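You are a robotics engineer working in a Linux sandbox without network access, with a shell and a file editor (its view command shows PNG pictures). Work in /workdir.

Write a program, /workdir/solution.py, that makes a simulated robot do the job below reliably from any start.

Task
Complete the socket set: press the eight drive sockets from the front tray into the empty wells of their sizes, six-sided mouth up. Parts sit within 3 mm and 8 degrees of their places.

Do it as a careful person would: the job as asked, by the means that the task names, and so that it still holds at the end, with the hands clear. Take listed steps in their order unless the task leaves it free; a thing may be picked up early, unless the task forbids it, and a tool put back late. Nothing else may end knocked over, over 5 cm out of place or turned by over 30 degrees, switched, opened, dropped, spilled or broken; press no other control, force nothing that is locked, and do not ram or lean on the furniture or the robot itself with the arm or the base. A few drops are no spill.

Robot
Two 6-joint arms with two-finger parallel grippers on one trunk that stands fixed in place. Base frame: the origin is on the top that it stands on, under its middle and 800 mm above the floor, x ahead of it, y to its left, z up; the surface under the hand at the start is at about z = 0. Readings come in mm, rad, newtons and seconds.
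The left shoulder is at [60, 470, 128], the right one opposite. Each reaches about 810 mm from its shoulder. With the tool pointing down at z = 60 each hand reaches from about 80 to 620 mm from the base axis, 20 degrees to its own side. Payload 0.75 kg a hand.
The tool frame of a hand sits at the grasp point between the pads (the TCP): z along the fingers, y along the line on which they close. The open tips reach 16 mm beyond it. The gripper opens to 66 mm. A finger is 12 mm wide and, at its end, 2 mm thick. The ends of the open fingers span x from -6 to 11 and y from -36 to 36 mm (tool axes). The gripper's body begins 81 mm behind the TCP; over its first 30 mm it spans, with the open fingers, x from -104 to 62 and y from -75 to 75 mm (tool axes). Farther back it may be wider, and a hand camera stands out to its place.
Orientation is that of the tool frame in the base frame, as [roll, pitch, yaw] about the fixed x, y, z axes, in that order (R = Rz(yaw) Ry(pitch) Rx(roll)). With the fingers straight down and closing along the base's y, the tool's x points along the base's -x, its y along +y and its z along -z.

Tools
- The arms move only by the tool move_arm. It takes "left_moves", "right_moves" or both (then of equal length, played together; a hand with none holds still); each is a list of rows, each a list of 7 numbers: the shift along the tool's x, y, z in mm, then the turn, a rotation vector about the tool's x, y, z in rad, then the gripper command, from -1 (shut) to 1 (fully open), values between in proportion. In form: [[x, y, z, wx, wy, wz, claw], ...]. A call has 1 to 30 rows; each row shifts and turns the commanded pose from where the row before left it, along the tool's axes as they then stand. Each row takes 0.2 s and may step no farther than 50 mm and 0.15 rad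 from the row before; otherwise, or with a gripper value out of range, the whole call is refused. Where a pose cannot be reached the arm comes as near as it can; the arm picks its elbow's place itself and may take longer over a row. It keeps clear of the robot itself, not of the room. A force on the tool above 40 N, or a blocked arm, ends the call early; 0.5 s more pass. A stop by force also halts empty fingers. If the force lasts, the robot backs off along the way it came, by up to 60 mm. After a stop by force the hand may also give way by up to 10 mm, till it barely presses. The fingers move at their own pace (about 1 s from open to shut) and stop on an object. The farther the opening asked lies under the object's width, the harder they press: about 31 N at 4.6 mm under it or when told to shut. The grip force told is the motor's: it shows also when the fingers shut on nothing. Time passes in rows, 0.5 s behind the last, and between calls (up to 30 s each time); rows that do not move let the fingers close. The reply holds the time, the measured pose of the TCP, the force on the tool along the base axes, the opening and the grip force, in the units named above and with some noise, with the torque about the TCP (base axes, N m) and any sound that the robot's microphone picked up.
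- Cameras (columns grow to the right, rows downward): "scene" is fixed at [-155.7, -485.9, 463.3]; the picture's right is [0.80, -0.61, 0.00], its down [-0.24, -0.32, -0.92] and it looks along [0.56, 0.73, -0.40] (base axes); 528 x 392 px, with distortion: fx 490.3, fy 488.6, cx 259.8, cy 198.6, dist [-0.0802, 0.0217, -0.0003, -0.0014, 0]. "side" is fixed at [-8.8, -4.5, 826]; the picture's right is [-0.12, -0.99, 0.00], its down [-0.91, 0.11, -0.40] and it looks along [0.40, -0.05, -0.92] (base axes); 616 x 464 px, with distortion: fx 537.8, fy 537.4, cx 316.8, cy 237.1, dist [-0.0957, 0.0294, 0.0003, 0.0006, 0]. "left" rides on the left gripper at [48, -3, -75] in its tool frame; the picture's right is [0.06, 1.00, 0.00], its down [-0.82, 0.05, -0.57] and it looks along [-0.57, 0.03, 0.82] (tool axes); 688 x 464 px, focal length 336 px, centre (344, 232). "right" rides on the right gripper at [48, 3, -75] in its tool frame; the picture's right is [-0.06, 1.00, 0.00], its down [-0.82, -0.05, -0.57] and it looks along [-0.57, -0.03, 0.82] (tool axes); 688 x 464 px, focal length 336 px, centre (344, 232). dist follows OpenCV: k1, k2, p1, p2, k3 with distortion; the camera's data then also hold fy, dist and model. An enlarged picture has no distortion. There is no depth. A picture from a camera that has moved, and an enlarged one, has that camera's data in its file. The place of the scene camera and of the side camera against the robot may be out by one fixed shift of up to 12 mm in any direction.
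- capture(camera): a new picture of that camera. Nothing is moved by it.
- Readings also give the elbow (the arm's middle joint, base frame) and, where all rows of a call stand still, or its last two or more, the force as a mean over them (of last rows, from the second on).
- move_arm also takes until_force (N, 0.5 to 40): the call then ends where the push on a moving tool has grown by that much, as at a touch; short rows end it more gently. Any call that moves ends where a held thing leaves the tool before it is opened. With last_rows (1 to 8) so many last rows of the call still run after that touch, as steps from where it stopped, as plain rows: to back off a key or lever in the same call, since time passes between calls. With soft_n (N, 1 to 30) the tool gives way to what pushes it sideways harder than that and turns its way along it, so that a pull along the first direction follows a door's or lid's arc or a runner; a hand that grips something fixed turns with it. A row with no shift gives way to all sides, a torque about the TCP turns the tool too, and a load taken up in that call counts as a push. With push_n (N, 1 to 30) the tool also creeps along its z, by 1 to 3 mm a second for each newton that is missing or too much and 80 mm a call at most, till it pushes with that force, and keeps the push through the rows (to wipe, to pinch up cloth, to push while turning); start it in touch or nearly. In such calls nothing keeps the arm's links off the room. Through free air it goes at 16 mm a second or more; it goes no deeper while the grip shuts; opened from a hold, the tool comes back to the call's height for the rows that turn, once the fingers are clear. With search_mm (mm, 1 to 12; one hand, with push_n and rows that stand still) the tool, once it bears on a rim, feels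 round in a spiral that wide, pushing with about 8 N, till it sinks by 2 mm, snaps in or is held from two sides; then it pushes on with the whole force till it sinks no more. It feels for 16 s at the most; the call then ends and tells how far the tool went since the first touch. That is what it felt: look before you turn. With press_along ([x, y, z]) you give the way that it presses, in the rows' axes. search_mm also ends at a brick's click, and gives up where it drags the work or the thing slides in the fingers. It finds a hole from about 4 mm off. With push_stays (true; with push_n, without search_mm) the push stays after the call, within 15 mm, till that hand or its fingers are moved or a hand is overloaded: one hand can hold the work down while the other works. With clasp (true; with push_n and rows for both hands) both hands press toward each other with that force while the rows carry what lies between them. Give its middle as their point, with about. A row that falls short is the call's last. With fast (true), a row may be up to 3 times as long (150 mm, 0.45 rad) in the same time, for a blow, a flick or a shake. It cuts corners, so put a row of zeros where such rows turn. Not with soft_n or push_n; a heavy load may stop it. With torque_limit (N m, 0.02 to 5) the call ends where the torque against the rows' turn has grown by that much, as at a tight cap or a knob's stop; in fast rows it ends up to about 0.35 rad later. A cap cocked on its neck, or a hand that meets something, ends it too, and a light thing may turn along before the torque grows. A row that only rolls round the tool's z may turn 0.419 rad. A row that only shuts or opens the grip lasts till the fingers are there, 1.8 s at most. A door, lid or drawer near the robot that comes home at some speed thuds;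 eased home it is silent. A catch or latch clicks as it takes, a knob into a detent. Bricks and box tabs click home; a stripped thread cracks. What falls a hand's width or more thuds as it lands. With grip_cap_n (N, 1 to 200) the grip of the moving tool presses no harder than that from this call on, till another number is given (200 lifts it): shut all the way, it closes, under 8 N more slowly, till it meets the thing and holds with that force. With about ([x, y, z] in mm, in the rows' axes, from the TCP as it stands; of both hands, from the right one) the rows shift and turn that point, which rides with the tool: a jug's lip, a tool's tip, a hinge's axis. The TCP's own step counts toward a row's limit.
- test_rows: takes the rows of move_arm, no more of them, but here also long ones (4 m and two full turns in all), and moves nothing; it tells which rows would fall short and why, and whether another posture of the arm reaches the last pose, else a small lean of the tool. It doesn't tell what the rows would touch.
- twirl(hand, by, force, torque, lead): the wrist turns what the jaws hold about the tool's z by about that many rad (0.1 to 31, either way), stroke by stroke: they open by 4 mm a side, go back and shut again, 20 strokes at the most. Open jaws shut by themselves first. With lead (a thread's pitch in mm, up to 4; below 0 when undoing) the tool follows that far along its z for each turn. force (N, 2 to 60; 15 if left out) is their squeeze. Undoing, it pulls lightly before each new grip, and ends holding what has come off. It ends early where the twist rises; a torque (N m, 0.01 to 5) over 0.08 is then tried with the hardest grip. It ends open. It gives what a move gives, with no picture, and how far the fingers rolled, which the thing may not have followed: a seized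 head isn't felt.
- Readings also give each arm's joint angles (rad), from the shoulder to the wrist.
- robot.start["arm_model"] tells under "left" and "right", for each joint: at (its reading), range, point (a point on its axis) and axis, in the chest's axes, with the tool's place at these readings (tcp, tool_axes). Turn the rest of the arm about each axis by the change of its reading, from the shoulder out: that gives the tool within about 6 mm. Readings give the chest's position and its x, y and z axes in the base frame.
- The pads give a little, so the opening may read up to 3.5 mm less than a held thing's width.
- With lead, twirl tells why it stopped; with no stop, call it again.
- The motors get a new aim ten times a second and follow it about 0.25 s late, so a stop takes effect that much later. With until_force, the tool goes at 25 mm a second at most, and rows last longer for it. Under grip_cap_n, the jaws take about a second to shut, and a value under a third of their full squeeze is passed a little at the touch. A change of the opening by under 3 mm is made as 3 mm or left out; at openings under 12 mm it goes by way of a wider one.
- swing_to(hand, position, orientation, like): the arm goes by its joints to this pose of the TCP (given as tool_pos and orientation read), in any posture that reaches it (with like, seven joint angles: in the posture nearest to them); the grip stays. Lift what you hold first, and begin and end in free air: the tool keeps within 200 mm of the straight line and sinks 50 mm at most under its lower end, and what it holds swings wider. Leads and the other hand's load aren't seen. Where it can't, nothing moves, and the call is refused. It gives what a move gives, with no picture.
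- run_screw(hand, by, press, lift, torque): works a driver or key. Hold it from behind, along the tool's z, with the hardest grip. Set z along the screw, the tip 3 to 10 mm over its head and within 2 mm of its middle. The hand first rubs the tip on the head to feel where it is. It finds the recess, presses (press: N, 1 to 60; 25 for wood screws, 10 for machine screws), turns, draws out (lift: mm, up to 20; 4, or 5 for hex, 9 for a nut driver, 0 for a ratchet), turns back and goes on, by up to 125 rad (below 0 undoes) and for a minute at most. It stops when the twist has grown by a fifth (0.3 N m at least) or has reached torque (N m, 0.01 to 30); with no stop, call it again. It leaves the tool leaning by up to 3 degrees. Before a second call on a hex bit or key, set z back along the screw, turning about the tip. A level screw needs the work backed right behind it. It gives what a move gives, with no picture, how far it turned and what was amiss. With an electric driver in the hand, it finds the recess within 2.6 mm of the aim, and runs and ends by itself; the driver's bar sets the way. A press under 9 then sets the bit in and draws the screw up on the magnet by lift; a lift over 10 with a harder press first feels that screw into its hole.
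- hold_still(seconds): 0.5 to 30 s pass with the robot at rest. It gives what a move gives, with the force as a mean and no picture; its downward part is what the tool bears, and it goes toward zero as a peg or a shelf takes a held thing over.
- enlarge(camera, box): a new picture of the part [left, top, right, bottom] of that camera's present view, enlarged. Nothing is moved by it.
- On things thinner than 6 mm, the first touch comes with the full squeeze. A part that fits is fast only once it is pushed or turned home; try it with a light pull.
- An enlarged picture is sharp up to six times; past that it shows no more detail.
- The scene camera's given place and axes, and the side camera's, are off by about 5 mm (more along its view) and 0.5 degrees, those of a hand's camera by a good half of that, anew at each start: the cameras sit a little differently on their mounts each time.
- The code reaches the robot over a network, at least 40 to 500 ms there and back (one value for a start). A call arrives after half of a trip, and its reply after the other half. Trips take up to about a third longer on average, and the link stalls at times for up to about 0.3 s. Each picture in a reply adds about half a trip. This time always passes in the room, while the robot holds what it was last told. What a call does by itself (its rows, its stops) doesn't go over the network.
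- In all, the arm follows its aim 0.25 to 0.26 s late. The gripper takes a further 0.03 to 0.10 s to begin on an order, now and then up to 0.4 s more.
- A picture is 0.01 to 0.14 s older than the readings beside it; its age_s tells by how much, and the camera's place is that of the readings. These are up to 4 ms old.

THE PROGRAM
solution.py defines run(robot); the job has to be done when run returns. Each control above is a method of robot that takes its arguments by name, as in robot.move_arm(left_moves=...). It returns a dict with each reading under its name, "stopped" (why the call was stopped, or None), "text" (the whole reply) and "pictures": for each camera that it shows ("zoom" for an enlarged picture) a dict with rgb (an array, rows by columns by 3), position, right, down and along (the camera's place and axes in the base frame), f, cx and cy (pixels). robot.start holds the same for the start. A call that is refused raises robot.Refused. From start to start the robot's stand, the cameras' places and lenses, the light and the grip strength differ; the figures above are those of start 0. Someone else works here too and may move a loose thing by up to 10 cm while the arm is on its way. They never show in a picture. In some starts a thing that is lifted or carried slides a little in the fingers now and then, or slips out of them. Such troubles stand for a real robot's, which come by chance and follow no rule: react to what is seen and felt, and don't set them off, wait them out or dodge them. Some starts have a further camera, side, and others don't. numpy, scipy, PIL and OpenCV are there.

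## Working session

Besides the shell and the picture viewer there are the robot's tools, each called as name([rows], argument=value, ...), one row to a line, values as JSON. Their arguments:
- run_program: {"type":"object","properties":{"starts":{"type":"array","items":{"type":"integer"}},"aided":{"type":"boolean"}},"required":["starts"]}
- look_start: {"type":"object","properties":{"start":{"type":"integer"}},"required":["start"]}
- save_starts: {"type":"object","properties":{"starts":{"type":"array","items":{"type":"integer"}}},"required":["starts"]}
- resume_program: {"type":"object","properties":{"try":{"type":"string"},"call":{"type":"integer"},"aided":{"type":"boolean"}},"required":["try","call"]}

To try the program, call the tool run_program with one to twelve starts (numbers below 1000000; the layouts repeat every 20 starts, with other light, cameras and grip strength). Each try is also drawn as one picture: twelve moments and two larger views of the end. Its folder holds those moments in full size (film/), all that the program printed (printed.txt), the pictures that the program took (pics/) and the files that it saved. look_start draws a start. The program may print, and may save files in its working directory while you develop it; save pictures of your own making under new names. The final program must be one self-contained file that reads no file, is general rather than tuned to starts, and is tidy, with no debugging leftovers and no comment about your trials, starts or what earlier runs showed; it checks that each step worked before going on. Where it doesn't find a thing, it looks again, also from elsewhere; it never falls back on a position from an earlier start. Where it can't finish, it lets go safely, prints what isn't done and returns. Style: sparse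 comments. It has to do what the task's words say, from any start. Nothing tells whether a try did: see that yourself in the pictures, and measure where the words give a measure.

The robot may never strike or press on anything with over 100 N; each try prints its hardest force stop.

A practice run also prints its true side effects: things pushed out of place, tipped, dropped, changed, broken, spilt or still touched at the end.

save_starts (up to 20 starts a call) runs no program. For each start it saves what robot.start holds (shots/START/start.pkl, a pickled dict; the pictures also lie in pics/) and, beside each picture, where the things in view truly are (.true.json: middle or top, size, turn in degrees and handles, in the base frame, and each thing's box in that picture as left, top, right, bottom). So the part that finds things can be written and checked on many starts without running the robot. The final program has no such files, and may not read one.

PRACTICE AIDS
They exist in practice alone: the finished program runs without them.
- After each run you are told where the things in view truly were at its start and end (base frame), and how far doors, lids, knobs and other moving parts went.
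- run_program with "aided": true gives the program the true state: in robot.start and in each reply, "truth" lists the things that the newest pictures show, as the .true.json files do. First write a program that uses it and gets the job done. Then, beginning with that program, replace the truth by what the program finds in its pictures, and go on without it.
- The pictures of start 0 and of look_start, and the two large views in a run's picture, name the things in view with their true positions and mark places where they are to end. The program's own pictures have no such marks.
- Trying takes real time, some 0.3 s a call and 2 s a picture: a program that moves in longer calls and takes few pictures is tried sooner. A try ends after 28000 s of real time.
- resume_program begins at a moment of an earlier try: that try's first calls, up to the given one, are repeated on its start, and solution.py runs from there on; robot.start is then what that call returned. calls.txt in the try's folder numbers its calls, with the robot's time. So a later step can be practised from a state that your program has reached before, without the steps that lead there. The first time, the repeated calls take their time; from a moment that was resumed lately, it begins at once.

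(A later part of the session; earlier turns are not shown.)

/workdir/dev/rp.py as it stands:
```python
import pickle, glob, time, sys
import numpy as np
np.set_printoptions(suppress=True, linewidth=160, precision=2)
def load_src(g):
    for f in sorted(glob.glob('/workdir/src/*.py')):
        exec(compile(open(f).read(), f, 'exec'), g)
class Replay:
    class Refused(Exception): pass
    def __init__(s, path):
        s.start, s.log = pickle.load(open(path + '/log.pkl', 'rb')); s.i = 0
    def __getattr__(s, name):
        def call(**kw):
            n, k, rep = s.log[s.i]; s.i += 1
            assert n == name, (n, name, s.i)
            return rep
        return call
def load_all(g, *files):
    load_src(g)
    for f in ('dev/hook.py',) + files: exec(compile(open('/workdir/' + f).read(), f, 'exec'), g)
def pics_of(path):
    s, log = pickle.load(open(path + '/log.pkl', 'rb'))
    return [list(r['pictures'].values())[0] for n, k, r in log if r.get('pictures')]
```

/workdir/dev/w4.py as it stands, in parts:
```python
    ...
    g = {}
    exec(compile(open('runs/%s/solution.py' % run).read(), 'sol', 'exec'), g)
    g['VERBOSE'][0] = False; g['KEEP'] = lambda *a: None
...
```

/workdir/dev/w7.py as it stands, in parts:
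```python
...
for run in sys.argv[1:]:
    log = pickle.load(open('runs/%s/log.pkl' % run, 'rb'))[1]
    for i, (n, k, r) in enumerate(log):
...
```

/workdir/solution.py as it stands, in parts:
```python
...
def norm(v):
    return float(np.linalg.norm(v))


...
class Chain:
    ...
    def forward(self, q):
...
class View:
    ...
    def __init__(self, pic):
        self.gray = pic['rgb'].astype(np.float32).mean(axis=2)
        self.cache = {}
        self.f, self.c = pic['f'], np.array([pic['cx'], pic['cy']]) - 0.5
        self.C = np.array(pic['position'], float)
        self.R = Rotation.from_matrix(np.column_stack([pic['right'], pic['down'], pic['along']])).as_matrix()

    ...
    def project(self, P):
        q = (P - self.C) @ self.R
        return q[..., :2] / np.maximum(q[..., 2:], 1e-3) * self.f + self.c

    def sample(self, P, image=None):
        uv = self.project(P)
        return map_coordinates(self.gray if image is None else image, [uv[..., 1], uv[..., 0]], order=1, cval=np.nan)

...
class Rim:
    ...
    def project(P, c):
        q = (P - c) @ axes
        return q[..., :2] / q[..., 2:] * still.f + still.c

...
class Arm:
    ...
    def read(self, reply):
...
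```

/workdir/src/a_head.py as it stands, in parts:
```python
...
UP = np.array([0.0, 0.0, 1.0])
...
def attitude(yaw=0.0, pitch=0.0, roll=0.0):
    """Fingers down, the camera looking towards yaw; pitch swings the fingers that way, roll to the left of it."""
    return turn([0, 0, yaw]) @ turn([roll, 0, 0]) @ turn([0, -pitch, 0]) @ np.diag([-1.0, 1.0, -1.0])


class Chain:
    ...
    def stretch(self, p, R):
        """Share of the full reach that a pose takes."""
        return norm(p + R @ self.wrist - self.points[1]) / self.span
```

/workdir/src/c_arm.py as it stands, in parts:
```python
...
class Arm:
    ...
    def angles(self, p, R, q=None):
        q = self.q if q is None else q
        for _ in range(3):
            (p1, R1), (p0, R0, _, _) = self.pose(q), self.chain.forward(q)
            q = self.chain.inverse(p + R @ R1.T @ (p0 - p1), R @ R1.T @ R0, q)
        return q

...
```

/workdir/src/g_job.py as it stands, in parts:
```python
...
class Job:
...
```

View /workdir/v/a.png

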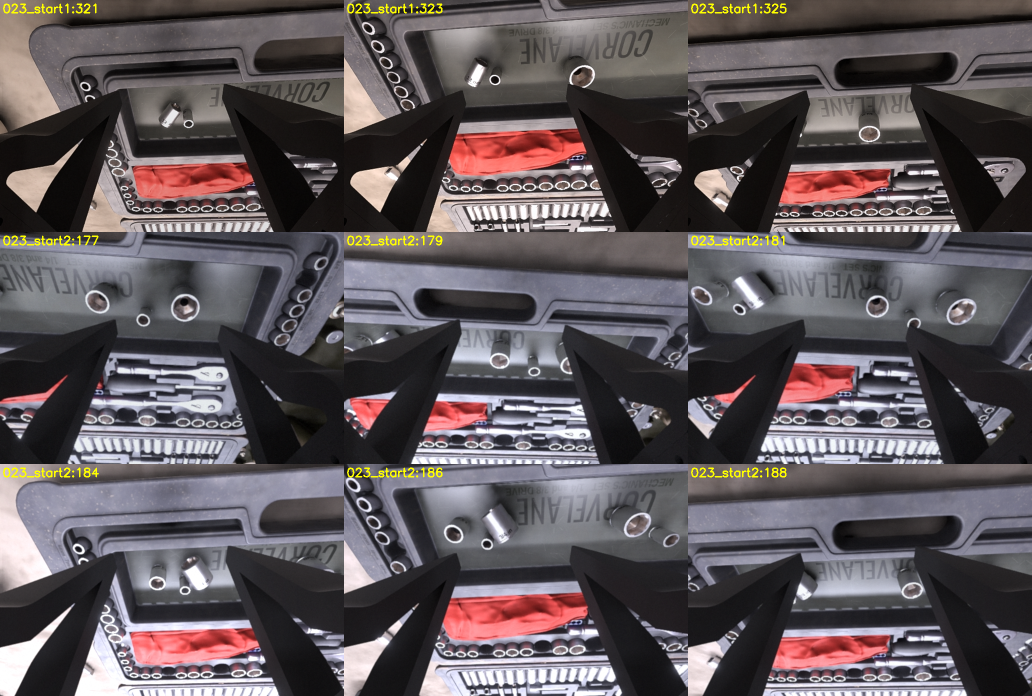

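```bash
cd /workdir && cat > dev/w8.py <<'EOF'
from rp import *
import cv2
g = {}
run = '023_start2'
exec(compile(open('runs/%s/solution.py' % run).read(), 'sol', 'exec'), g)
g['VERBOSE'][0] = False
job = g['restore'](None, 'runs/%s/trouble361.job' % run)
pics = pics_of('runs/' + run)
log = pickle.load(open('runs/%s/log.pkl' % run, 'rb'))[1]
case = job.case; mid = np.mean(case.sides)
print(case.front, case.back, case.sides)
views = job.map.views
by = {}
for v in views:
    C, R = v.arm.chain.forward(v.q)[:2]
    P = C + R @ v.arm.lens
    p = min(pics, key=lambda p: np.linalg.norm(np.array(p['position']) - P) + abs(p['f'] - v.f))
    v.gray = p['rgb'].astype(np.float32).mean(2)
rows = []
sel = [v for v in views if v.f < 400 and v.C[0] < 260 and v.C[2] > 160]
for z in (7.6, 36.5):
    sc = 2.2
    xs = np.arange(-265, -95, 1 / sc); ys = np.arange(-232, 232, 1 / sc)
    X, Y = np.meshgrid(xs, ys, indexing='ij')
    P = np.dstack([((X + case.back)[..., None] * case.ahead + (Y + mid)[..., None] * case.left), np.full(X.shape, z)])
    S = []
    for v in sel:
        s = v.sample(P); uv = v.project(P)
        s[uv[..., 1] > 175] = np.nan
        S.append(s)
    im = np.nan_to_num(np.nanmedian(S, axis=0))
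    im = cv2.cvtColor((255 * (im / 255) ** 0.6).astype(np.uint8), cv2.COLOR_GRAY2BGR)
    for x in range(-260, -95, 20):
        cv2.putText(im, str(x), (0, int((x + 265) * sc) + 4), 0, 0.35, (0, 255, 255))
        for y in range(-220, 230, 20): cv2.circle(im, (int((y + 232) * sc), int((x + 265) * sc)), 1, (0, 0, 255), -1)
    for y in range(-220, 230, 20): cv2.putText(im, str(y), (int((y + 232) * sc) - 12, 22), 0, 0.35, (0, 255, 255))
    rows.append(im)
cv2.imwrite('v/b.png', np.vstack(rows))
EOF
python dev/w8.py 2>&1 | grep -v Warn
```

```text
  im = np.nan_to_num(np.nanmedian(S, axis=0))
210.90752701574067 458.1050003111695 [np.float64(-212.7894004211253), np.float64(223.0569296689491)]
```

View /workdir/v/b.png

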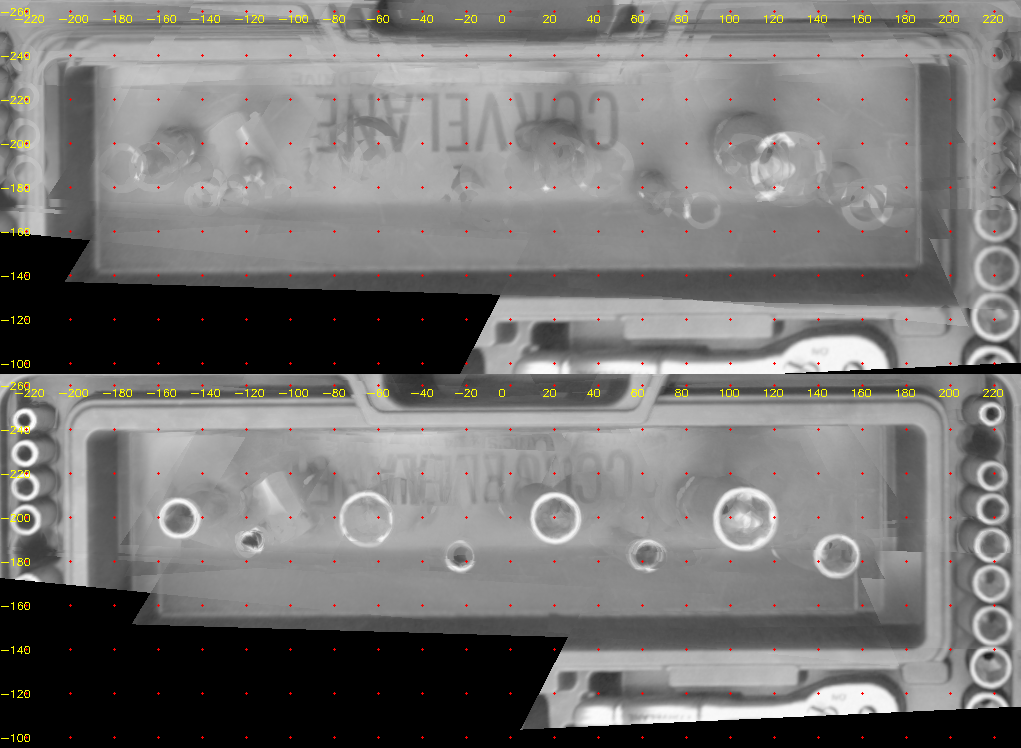

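```bash
cd /workdir && cat > dev/w9.py <<'EOF'
from rp import *
g = globals(); load_all(g)
robot = Replay('runs/025_start6')
job = Job(robot)
for arm in job.arms[:1]:
    print(arm.chain.span, arm.chain.wrist, arm.chain.points[1])
    for x in (270, 320):
        for y in (100, 50, 0, -50, -100):
            q = arm.q
            p = np.array([x, y * arm.sign, 26.])
            for t in np.linspace(0, 1, 12):
                R = attitude(-np.pi / 2 * arm.sign * t, 0.82 * t); q = arm.angles(p + 60 * UP * (1 - t), R, q)
            q2 = q.copy(); q2[5] -= np.pi * np.sign(q[5])
            R2 = attitude(np.pi / 2 * arm.sign, -0.75); q2 = arm.angles(p + 5 * UP, R2, q2)
            print(x, y, np.degrees(q).round(), '%.2f' % arm.chain.stretch(p, R), np.degrees(q2).round(), '%.2f' % arm.chain.stretch(p, R2))
EOF
python dev/w9.py; head -3 runs/025_start6/calls.txt; grep kept runs/025_start6/trace.txt
```

```text
605.8243832603184 [  -0.05    0.   -199.74] [ 59.9 469.9 128. ]
270 100 [  47.   14.  130.   93.   30. -126.] 0.51 [ 48.  12. 128.  81.  28.  67.] 0.52
270 50 [  53.   19.  121.   91.   26. -119.] 0.57 [ 53.  18. 119.  76.  25.  77.] 0.59
270 0 [  57.   24.  112.   85.   24. -108.] 0.64 [ 58.  23. 109.  68.  23.  89.] 0.65
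270 -50 [ 61.  30. 101.  74.  22. -94.] 0.71 [ 61.  30.  98.  57.  23. 104.] 0.73
270 -100 [ 64.  37.  88.  60.  22. -77.] 0.78 [ 64.  36.  85.  45.  25. 119.] 0.80
320 100 [  41.   19.  122.   83.   34. -120.] 0.57 [ 42.  17. 120.  72.  32.  72.] 0.58
320 50 [  46.   23.  114.   81.   31. -112.] 0.63 [ 47.  22. 112.  68.  30.  81.] 0.64
320 0 [  51.   28.  104.   75.   28. -102.] 0.69 [ 52.  27. 102.  62.  28.  92.] 0.70
320 -50 [ 55.  34.  93.  67.  27. -90.] 0.75 [ 56.  33.  91.  53.  29. 104.] 0.77
320 -100 [ 58. 109. -58.  22.  87. -24.] 0.82 [ 59. 106. -55.  21.  90. 156.] 0.84
1 3.9 s move_arm
2 6.9 s move_arm
3 7.1 s capture
kept wells at call 71
```

```bash
cd /workdir && wc -l src/*.py dev/*.py && cat src/a_head.py src/b_vision.py
```

```text
   108 src/a_head.py
   225 src/b_vision.py
   222 src/c_arm.py
   176 src/d_map.py
   152 src/e_case.py
    69 src/f_hold.py
   270 src/g_job.py
    37 dev/base.py
    16 dev/cs.py
    22 dev/exp1.py
     7 dev/exp2.py
    26 dev/exp3.py
    25 dev/exp4.py
    20 dev/exp5.py
    29 dev/exp6.py
    34 dev/exp7.py
    12 dev/exp8.py
    40 dev/exp9.py
    21 dev/fake.py
     7 dev/full.py
    46 dev/hook.py
    31 dev/kin.py
   103 dev/lab.py
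    22 dev/rp.py
    10 dev/sheet.py
    10 dev/t1.py
    18 dev/t2.py
    66 dev/t3.py
    32 dev/t4.py
    35 dev/t5.py
    34 dev/t6.py
    12 dev/u1.py
    16 dev/u10.py
     8 dev/u11.py
    23 dev/u12.py
    17 dev/u13.py
     9 dev/u14.py
    17 dev/u15.py
    17 dev/u2.py
    24 dev/u3.py
    20 dev/u4.py
    11 dev/u5.py
    65 dev/u6.py
    12 dev/u7.py
    20 dev/u8.py
    17 dev/u9.py
   151 dev/vis.py
    17 dev/w1.py
    11 dev/w2.py
    23 dev/w3.py
    27 dev/w4.py
    38 dev/w5.py
    16 dev/w6.py
    10 dev/w7.py
    38 dev/w8.py
    15 dev/w9.py
    14 dev/x1.py
  2573 total
"""Completes a socket set: each loose socket of the tray is pressed into the empty well of its size.

The bright rims of the sockets serve as landmarks. One adjustment over all hand-camera pictures gives
their places and each arm's errors; wells, grasps and the held socket are measured against that map.
Lengths are in mm, angles in rad.
"""
import copy

import cv2
import numpy as np
from scipy import sparse
from scipy.linalg import cho_factor, cho_solve
from scipy.ndimage import gaussian_filter1d, map_coordinates
from scipy.optimize import linear_sum_assignment
from scipy.spatial.transform import Rotation

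TOP = 38.0                      # the map's datum: level of the seated sockets' rims
DECK = TOP - 11.0               # level of the wells' mouths
FLOOR = TOP - 30.4              # level of the tray's floor
TIP = 16.0                      # fingertips beyond the TCP
OPEN = 66.0
UP = np.array([0.0, 0.0, 1.0])


class Trouble(Exception):
    pass


# ---------------------------------------------------------------- geometry

def unit(v):
    return v / np.linalg.norm(v, axis=-1, keepdims=True)


def norm(v):
    return float(np.linalg.norm(v))


def turn(w):
    return cv2.Rodrigues(np.asarray(w, float))[0]


def turn_of(R):
    return Rotation.from_matrix(R).as_rotvec()


def turn_onto(a, b):
    w = np.cross(a, b)
    return turn(w * np.arctan2(norm(w), a @ b) / max(norm(w), 1e-12))


def plane_axes(n):
    a = unit(np.cross(n, [0.0, 1.0, 0.0] if abs(n[1]) < 0.9 else [1.0, 0.0, 0.0]))
    return a, np.cross(n, a)


def at_level(p, z):
    return np.array([p[0], p[1], z], float)


def grid(*steps):
    return np.stack(np.meshgrid(*steps, indexing='ij'), -1).reshape(-1, len(steps))


def attitude(yaw=0.0, pitch=0.0, roll=0.0):
    """Fingers down, the camera looking towards yaw; pitch swings the fingers that way, roll to the left of it."""
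    return turn([0, 0, yaw]) @ turn([roll, 0, 0]) @ turn([0, -pitch, 0]) @ np.diag([-1.0, 1.0, -1.0])


class Chain:
    def __init__(self, model, chest):
        self.keep = [i for i, a in enumerate(model['axis']) if norm(a) > 0.5]
        self.at = np.array(model['at'])[self.keep]
        self.range = np.array(model['range'])[self.keep]
        self.points = np.array(model['point'])[self.keep] + chest
        self.axes = unit(np.array(model['axis'])[self.keep])
        self.tcp = np.array(model['tcp']) + chest
        self.tool = Rotation.from_matrix(np.array(model['tool_axes']).T).as_matrix()
        self.span = norm(self.points[2] - self.points[1]) + norm(self.points[4] - self.points[2])
        self.wrist = self.tool.T @ (self.points[4] - self.tcp)

    def forward(self, q):
        R, t, points, axes = np.eye(3), np.zeros(3), [], []
        for p, a, d in zip(self.points, self.axes, q - self.at):
            points.append(R @ p + t)
            axes.append(R @ a)
            S = turn(a * d)
            R, t = R @ S, t + R @ (p - S @ p)
        return R @ self.tcp + t, R @ self.tool, np.array(points), np.array(axes)

    def inverse(self, p, R, q, hold=0.0):
        """Joint angles for a pose, starting from q; hold weighs q as a measurement of its own."""
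        first, q = np.array(q, float), np.array(q, float)
        for _ in range(40):
            p0, R0, points, axes = self.forward(q)
            J = np.vstack([np.cross(axes, p0 - points).T, 200 * axes.T])
            e = np.r_[p - p0, 200 * turn_of(R @ R0.T)]
            d = np.linalg.solve(J.T @ J + (4 + hold ** 2) * np.eye(6), J.T @ e + hold ** 2 * (first - q))
            q += d * min(1.0, 0.3 / max(np.abs(d).max(), 1e-9))
            if np.abs(d).max() < 1e-6:
                break
        return q

    def stretch(self, p, R):
        """Share of the full reach that a pose takes."""
        return norm(p + R @ self.wrist - self.points[1]) / self.span


# ---------------------------------------------------------------- pictures

class View:
    """A picture with the pose of its camera: place C, and axes R (right, down, along)."""

    def __init__(self, pic):
        self.gray = pic['rgb'].astype(np.float32).mean(axis=2)
        self.cache = {}
        self.f, self.c = pic['f'], np.array([pic['cx'], pic['cy']]) - 0.5
        self.C = np.array(pic['position'], float)
        self.R = Rotation.from_matrix(np.column_stack([pic['right'], pic['down'], pic['along']])).as_matrix()

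    def blurred(self, sigma):
        sigma = max(round(sigma * 2) / 2, 0.5)
        if sigma not in self.cache:
            self.cache[sigma] = cv2.GaussianBlur(self.gray, (0, 0), sigma)
        return self.cache[sigma]

    def posed(self, C, R):
        other = copy.copy(self)
        other.C, other.R = C, R
        return other

    def project(self, P):
        q = (P - self.C) @ self.R
        return q[..., :2] / np.maximum(q[..., 2:], 1e-3) * self.f + self.c

    def sample(self, P, image=None):
        uv = self.project(P)
        return map_coordinates(self.gray if image is None else image, [uv[..., 1], uv[..., 0]], order=1, cval=np.nan)

    def rays(self, P):
        return unit((P - self.C) @ self.R)

    def on_plane(self, rays, point, normal=UP):
        d = rays @ self.R.T
        return self.C + d * (((point - self.C) @ normal) / (d @ normal))[..., None]

    def flatten(self, z, lo, hi, scale, image=None):
        """Picture of the level plane at z; its rows run along x, its columns along y."""
        n = np.ceil((np.asarray(hi) - lo) * scale).astype(int)
        K = np.array([[self.f, 0, self.c[0]], [0, self.f, self.c[1]], [0, 0, 1]])
        M = np.column_stack([[0, 1 / scale, 0], [1 / scale, 0, 0], at_level(lo, z) - self.C])
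        return cv2.warpPerspective(self.gray if image is None else image, K @ self.R.T @ M, (n[1], n[0]),
                                   flags=cv2.INTER_LINEAR | cv2.WARP_INVERSE_MAP)


def fit_oval(ang, rad, ok):
    A = np.column_stack([np.ones_like(ang), np.cos(ang), np.sin(ang), np.cos(2 * ang), np.sin(2 * ang)])
    w = ok.astype(float)
    for soft in (1.0, 0.5, 0.3, 0.2, 0.15, 0.15):
        c = np.linalg.solve(A.T @ (A * w[:, None]) + np.diag([1e-9, 1e-3, 1e-3, 0.3, 0.3]), A.T @ (w * rad))
        res = rad - A @ c
        w = ok / (1 + (res / soft) ** 2) ** 2
    return c, res


def peaks(g, mask):
    """For each row: the place (to a fraction of a sample) and the height of its highest peak."""
    g = np.where(mask & np.isfinite(g), g, -1e9)
    i = np.clip(g.argmax(axis=1), 1, g.shape[1] - 2)
    k = np.arange(len(g))
    a, b, c = g[k, i - 1], g[k, i], g[k, i + 1]
    good = (a > -1e8) & (c > -1e8) & (b >= a) & (b >= c)
    return i + np.where(good, 0.5 * (a - c) / np.minimum(a - 2 * b + c, -1e-9), 0), np.where(good, b, 0)


class Rim:
    """A socket's bright rim as traced in one picture."""

    def __init__(self, **fields):
        self.__dict__.update(fields)


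def trace_rim(view, centre, radius, normal=UP, reach=1.6, n=48):
    a, b = plane_axes(normal)
    ang = np.arange(n) * 2 * np.pi / n
    dirs = np.cos(ang)[:, None] * a + np.sin(ang)[:, None] * b
    centre = np.array(centre, float)
    px = norm(centre - view.C) / view.f
    step, oval = 0.08, np.zeros(n)
    off = np.arange(-5.0, 3.5, step)
    for window in (reach, 0.9, 0.6):
        r = np.maximum((radius + oval)[:, None] + off, 0)
        profile = view.sample(centre + dirs[:, None] * r[..., None])
        g = gaussian_filter1d(profile, max(0.6 * px, 0.12) / step, axis=1, order=1) / step
        i, fall = peaks(-g, np.abs(off) <= window)
        out = off[0] + i * step
        top = np.nan_to_num(profile[np.arange(n), np.clip(i - 0.8 / step, 0, len(off) - 1).astype(int)])
        ok = (fall > max(15, 0.3 * np.percentile(fall, 80))) & (top > 0.5 * np.percentile(top, 80))
        if ok.sum() < 0.35 * n:
            return None
        outer = radius + oval + out
        c, res = fit_oval(ang, outer, ok)
        origin, centre = centre, centre + c[1] * a + c[2] * b
        radius, oval = c[0], c[3] * np.cos(2 * ang) + c[4] * np.sin(2 * ang)
        if not 4 < radius < 19:
            return None
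    tol = max(0.12, 0.45 * px)
    ok &= np.abs(res) < tol
    j, rise = peaks(g, (off < out[:, None] - 0.7) & (off > out[:, None] - 3.6))
    width = (i - j) * step
    both = ok & (rise > 0.35 * fall)
    wall = np.median(width[both]) if both.any() else 1.5
    both &= np.abs(width - wall) < 2 * tol
    line = origin + dirs * (outer - np.where(both, width, wall) / 2)[:, None]
    return Rim(centre=centre, outer=radius, mid=radius - wall / 2, wall=wall, cover=ok.mean(), both=both.mean(),
               oval=np.hypot(c[3], c[4]) / radius, bright=np.median(top[ok]), rays=view.rays(line[ok]),
               middle=view.rays(centre))


def ring_kernel(r):
    k = int(r + 3)
    y, x = np.mgrid[-k:k + 1, -k:k + 1]
    kernel = np.clip(1.2 - np.abs(np.hypot(x, y) - r), 0, 1).astype(np.float32)
    return kernel / kernel.sum()


def find_rims(view, z, reach=290.0, box=None, scale=1.6):
    """All level rims near height z, within reach of the camera (and inside box)."""
    h, w = view.gray.shape
    pixels = grid(np.linspace(0, w, 13), np.linspace(0, h, 13))
    d = unit(np.column_stack([(pixels - view.c) / view.f, np.ones(len(pixels))])) @ view.R.T
    P = view.C + d * np.minimum((view.C[2] - z) / np.maximum(-d[:, 2], 1e-3), reach)[:, None]
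    lo, hi = P[:, :2].min(0), P[:, :2].max(0)
    if box is not None:
        lo, hi = np.maximum(lo, box[0]), np.minimum(hi, box[1])
    if (hi - lo).min() < 12:
        return []
    blur = max(0.3, 0.3 * view.f / (view.C[2] - z) / scale)
    flat = view.flatten(z, lo, hi, scale, cv2.GaussianBlur(view.gray, (0, 0), blur))
    ridge = cv2.morphologyEx(flat, cv2.MORPH_TOPHAT, cv2.getStructuringElement(cv2.MORPH_ELLIPSE, (9, 9)))
    ridge = np.clip((ridge - 12) / 45, 0, 1)
    radii = np.arange(4.2, 18.5, 0.6)
    cover = np.array([cv2.filter2D(ridge, -1, ring_kernel(r * scale), borderType=cv2.BORDER_CONSTANT) for r in radii])
    score = cover[:-4] - 0.7 * cover[4:]
    best, which = score.max(0), score.argmax(0)
    ii, jj = np.nonzero((best == cv2.dilate(best, np.ones((7, 7)))) & (best > 0.33))
    found = []
    for k in np.argsort(-best[ii, jj])[:120]:
        i, j = ii[k], jj[k]
        c, r = at_level(lo + np.array([i, j]) / scale, z), radii[which[i, j]] + 0.9
        if norm(c - view.C) > reach or any(norm(c - o.centre) + r < o.outer + 2 for o in found):
            continue
        rim = trace_rim(view, c, r)
        if rim and rim.cover > 0.6 and rim.both > 0.3 and rim.oval < 0.12 and rim.bright > 110 and rim.outer > 4.7:
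            found.append(rim)
    rims = []
    for rim in sorted(found, key=lambda o: -o.outer * o.cover ** 2):
        if all(norm(rim.centre - o.centre) > 0.8 * (o.outer + rim.outer) for o in rims):
            rims.append(rim)
    return rims


def rim_scores(view, radius, centres, normal, blur):
    """For each centre, the share of the circle that shows the outer edge of a bright rim, within about blur."""
    a, b = plane_axes(normal)
    ang = np.arange(48) * np.pi / 24
    dirs = np.cos(ang)[:, None] * a + np.sin(ang)[:, None] * b
    image = view.blurred(0.5 * blur * view.f / norm(centres.mean(0) - view.C))
    inside, outside = (view.sample(centres[:, None] + r * dirs, image) for r in (radius - blur, radius + blur))
    return np.tanh(np.nan_to_num(np.maximum(inside - outside, -10)) / 70).mean(1)


def image_slopes(view, sigma):
    image = cv2.GaussianBlur(np.log(view.gray + 25), (0, 0), sigma)
    return [g * sigma for g in np.gradient(image)[::-1]]


def edge_strength(slopes, uv, along):
    """From 0 to 1: how clearly the picture has an edge, bright on either side, at these pixels and that way."""
    t = unit(along)
    gx, gy = (map_coordinates(g, [uv[..., 1], uv[..., 0]], order=1) for g in slopes)
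    edge = np.abs(gx * t[..., 1] - gy * t[..., 0]) - 2 * np.abs(gx * t[..., 0] + gy * t[..., 1])
    return np.tanh(np.maximum(edge, 0) / 0.06)


def circle_scores(view, slopes, radius, centres, normal):
    ang = np.arange(48) * np.pi / 24
    uv = view.project(centres[..., None, :] + radius * np.column_stack([np.cos(ang), np.sin(ang)]) @ plane_axes(normal))
    return edge_strength(slopes, uv, np.roll(uv, 1, -2) - np.roll(uv, -1, -2)).mean(-1)


# Outline of an open finger in the tool frame, for y > 0: upper edge, end, lower edge.
FINGER_EDGES = [((9.0, 33.0, 16.0), (14.0, 40.0, -5.3)), ((9.0, 33.0, 16.0), (-1.15, 33.0, 16.1)),
                ((-1.15, 33.0, 16.1), (-5.8, 33.0, -11.7))]


def camera_on_fingers(views, place, axes):
    """The camera's true place in the tool frame, from the dark outline of the open fingers."""
    still = views[0]
    image = cv2.GaussianBlur(np.log(np.percentile([v.gray for v in views], 75, axis=0) + 8), (0, 0), 0.7)

    def project(P, c):
        q = (P - c) @ axes
        return q[..., :2] / q[..., 2:] * still.f + still.c

    points, normals = [], []
    for side in (-1, 1):
        inside = project(np.array([4.0, 33.0 * side, 8.0]), place)
        for (a, b), (t0, t1) in zip(np.array(FINGER_EDGES) * [1, side, 1], ((0.15, 0.6), (0.2, 0.8), (0.1, 0.7))):
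            u, v = project(np.array([a, b]), place)
            n = unit(np.array([u[1] - v[1], v[0] - u[0]]))
            points += [a + t * (b - a) for t in np.linspace(t0, t1, 10)]
            normals += [n * np.sign(n @ (u - inside))] * 10
    points, normals = np.array(points), np.array(normals)

    def value(uv):
        return map_coordinates(image, [uv[..., 1], uv[..., 0]], order=1, mode='nearest')

    steps = np.arange(-12, 12.1, 0.75)
    shifts = np.array([[x, y, z] for x in steps for y in steps[6:-6] for z in steps])
    uv = project(points, (place + shifts)[:, None])
    best = place + shifts[np.minimum(value(uv + 3 * normals) - value(uv - 3 * normals), 0.8).sum(1).argmax()]
    off = np.arange(-6, 6.1, 0.25)
    for _ in range(4):
        uv = project(points, best)
        i, rise = peaks(np.gradient(np.exp(value(uv[:, None] + normals[:, None] * off[:, None])), axis=1), True)
        miss = off[0] + 0.25 * i
        J = np.column_stack([((project(points, best + 0.1 * e) - uv) * normals).sum(1) / 0.1 for e in np.eye(3)])
        w = (rise > 0) / (1 + (miss / 1.5) ** 2)
        best = best + np.linalg.solve(J.T @ (J * w[:, None]) + 1e-3 * np.eye(3), J.T @ (w * miss))
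    return best if np.median(np.abs(miss)) < 1.0 else None
```

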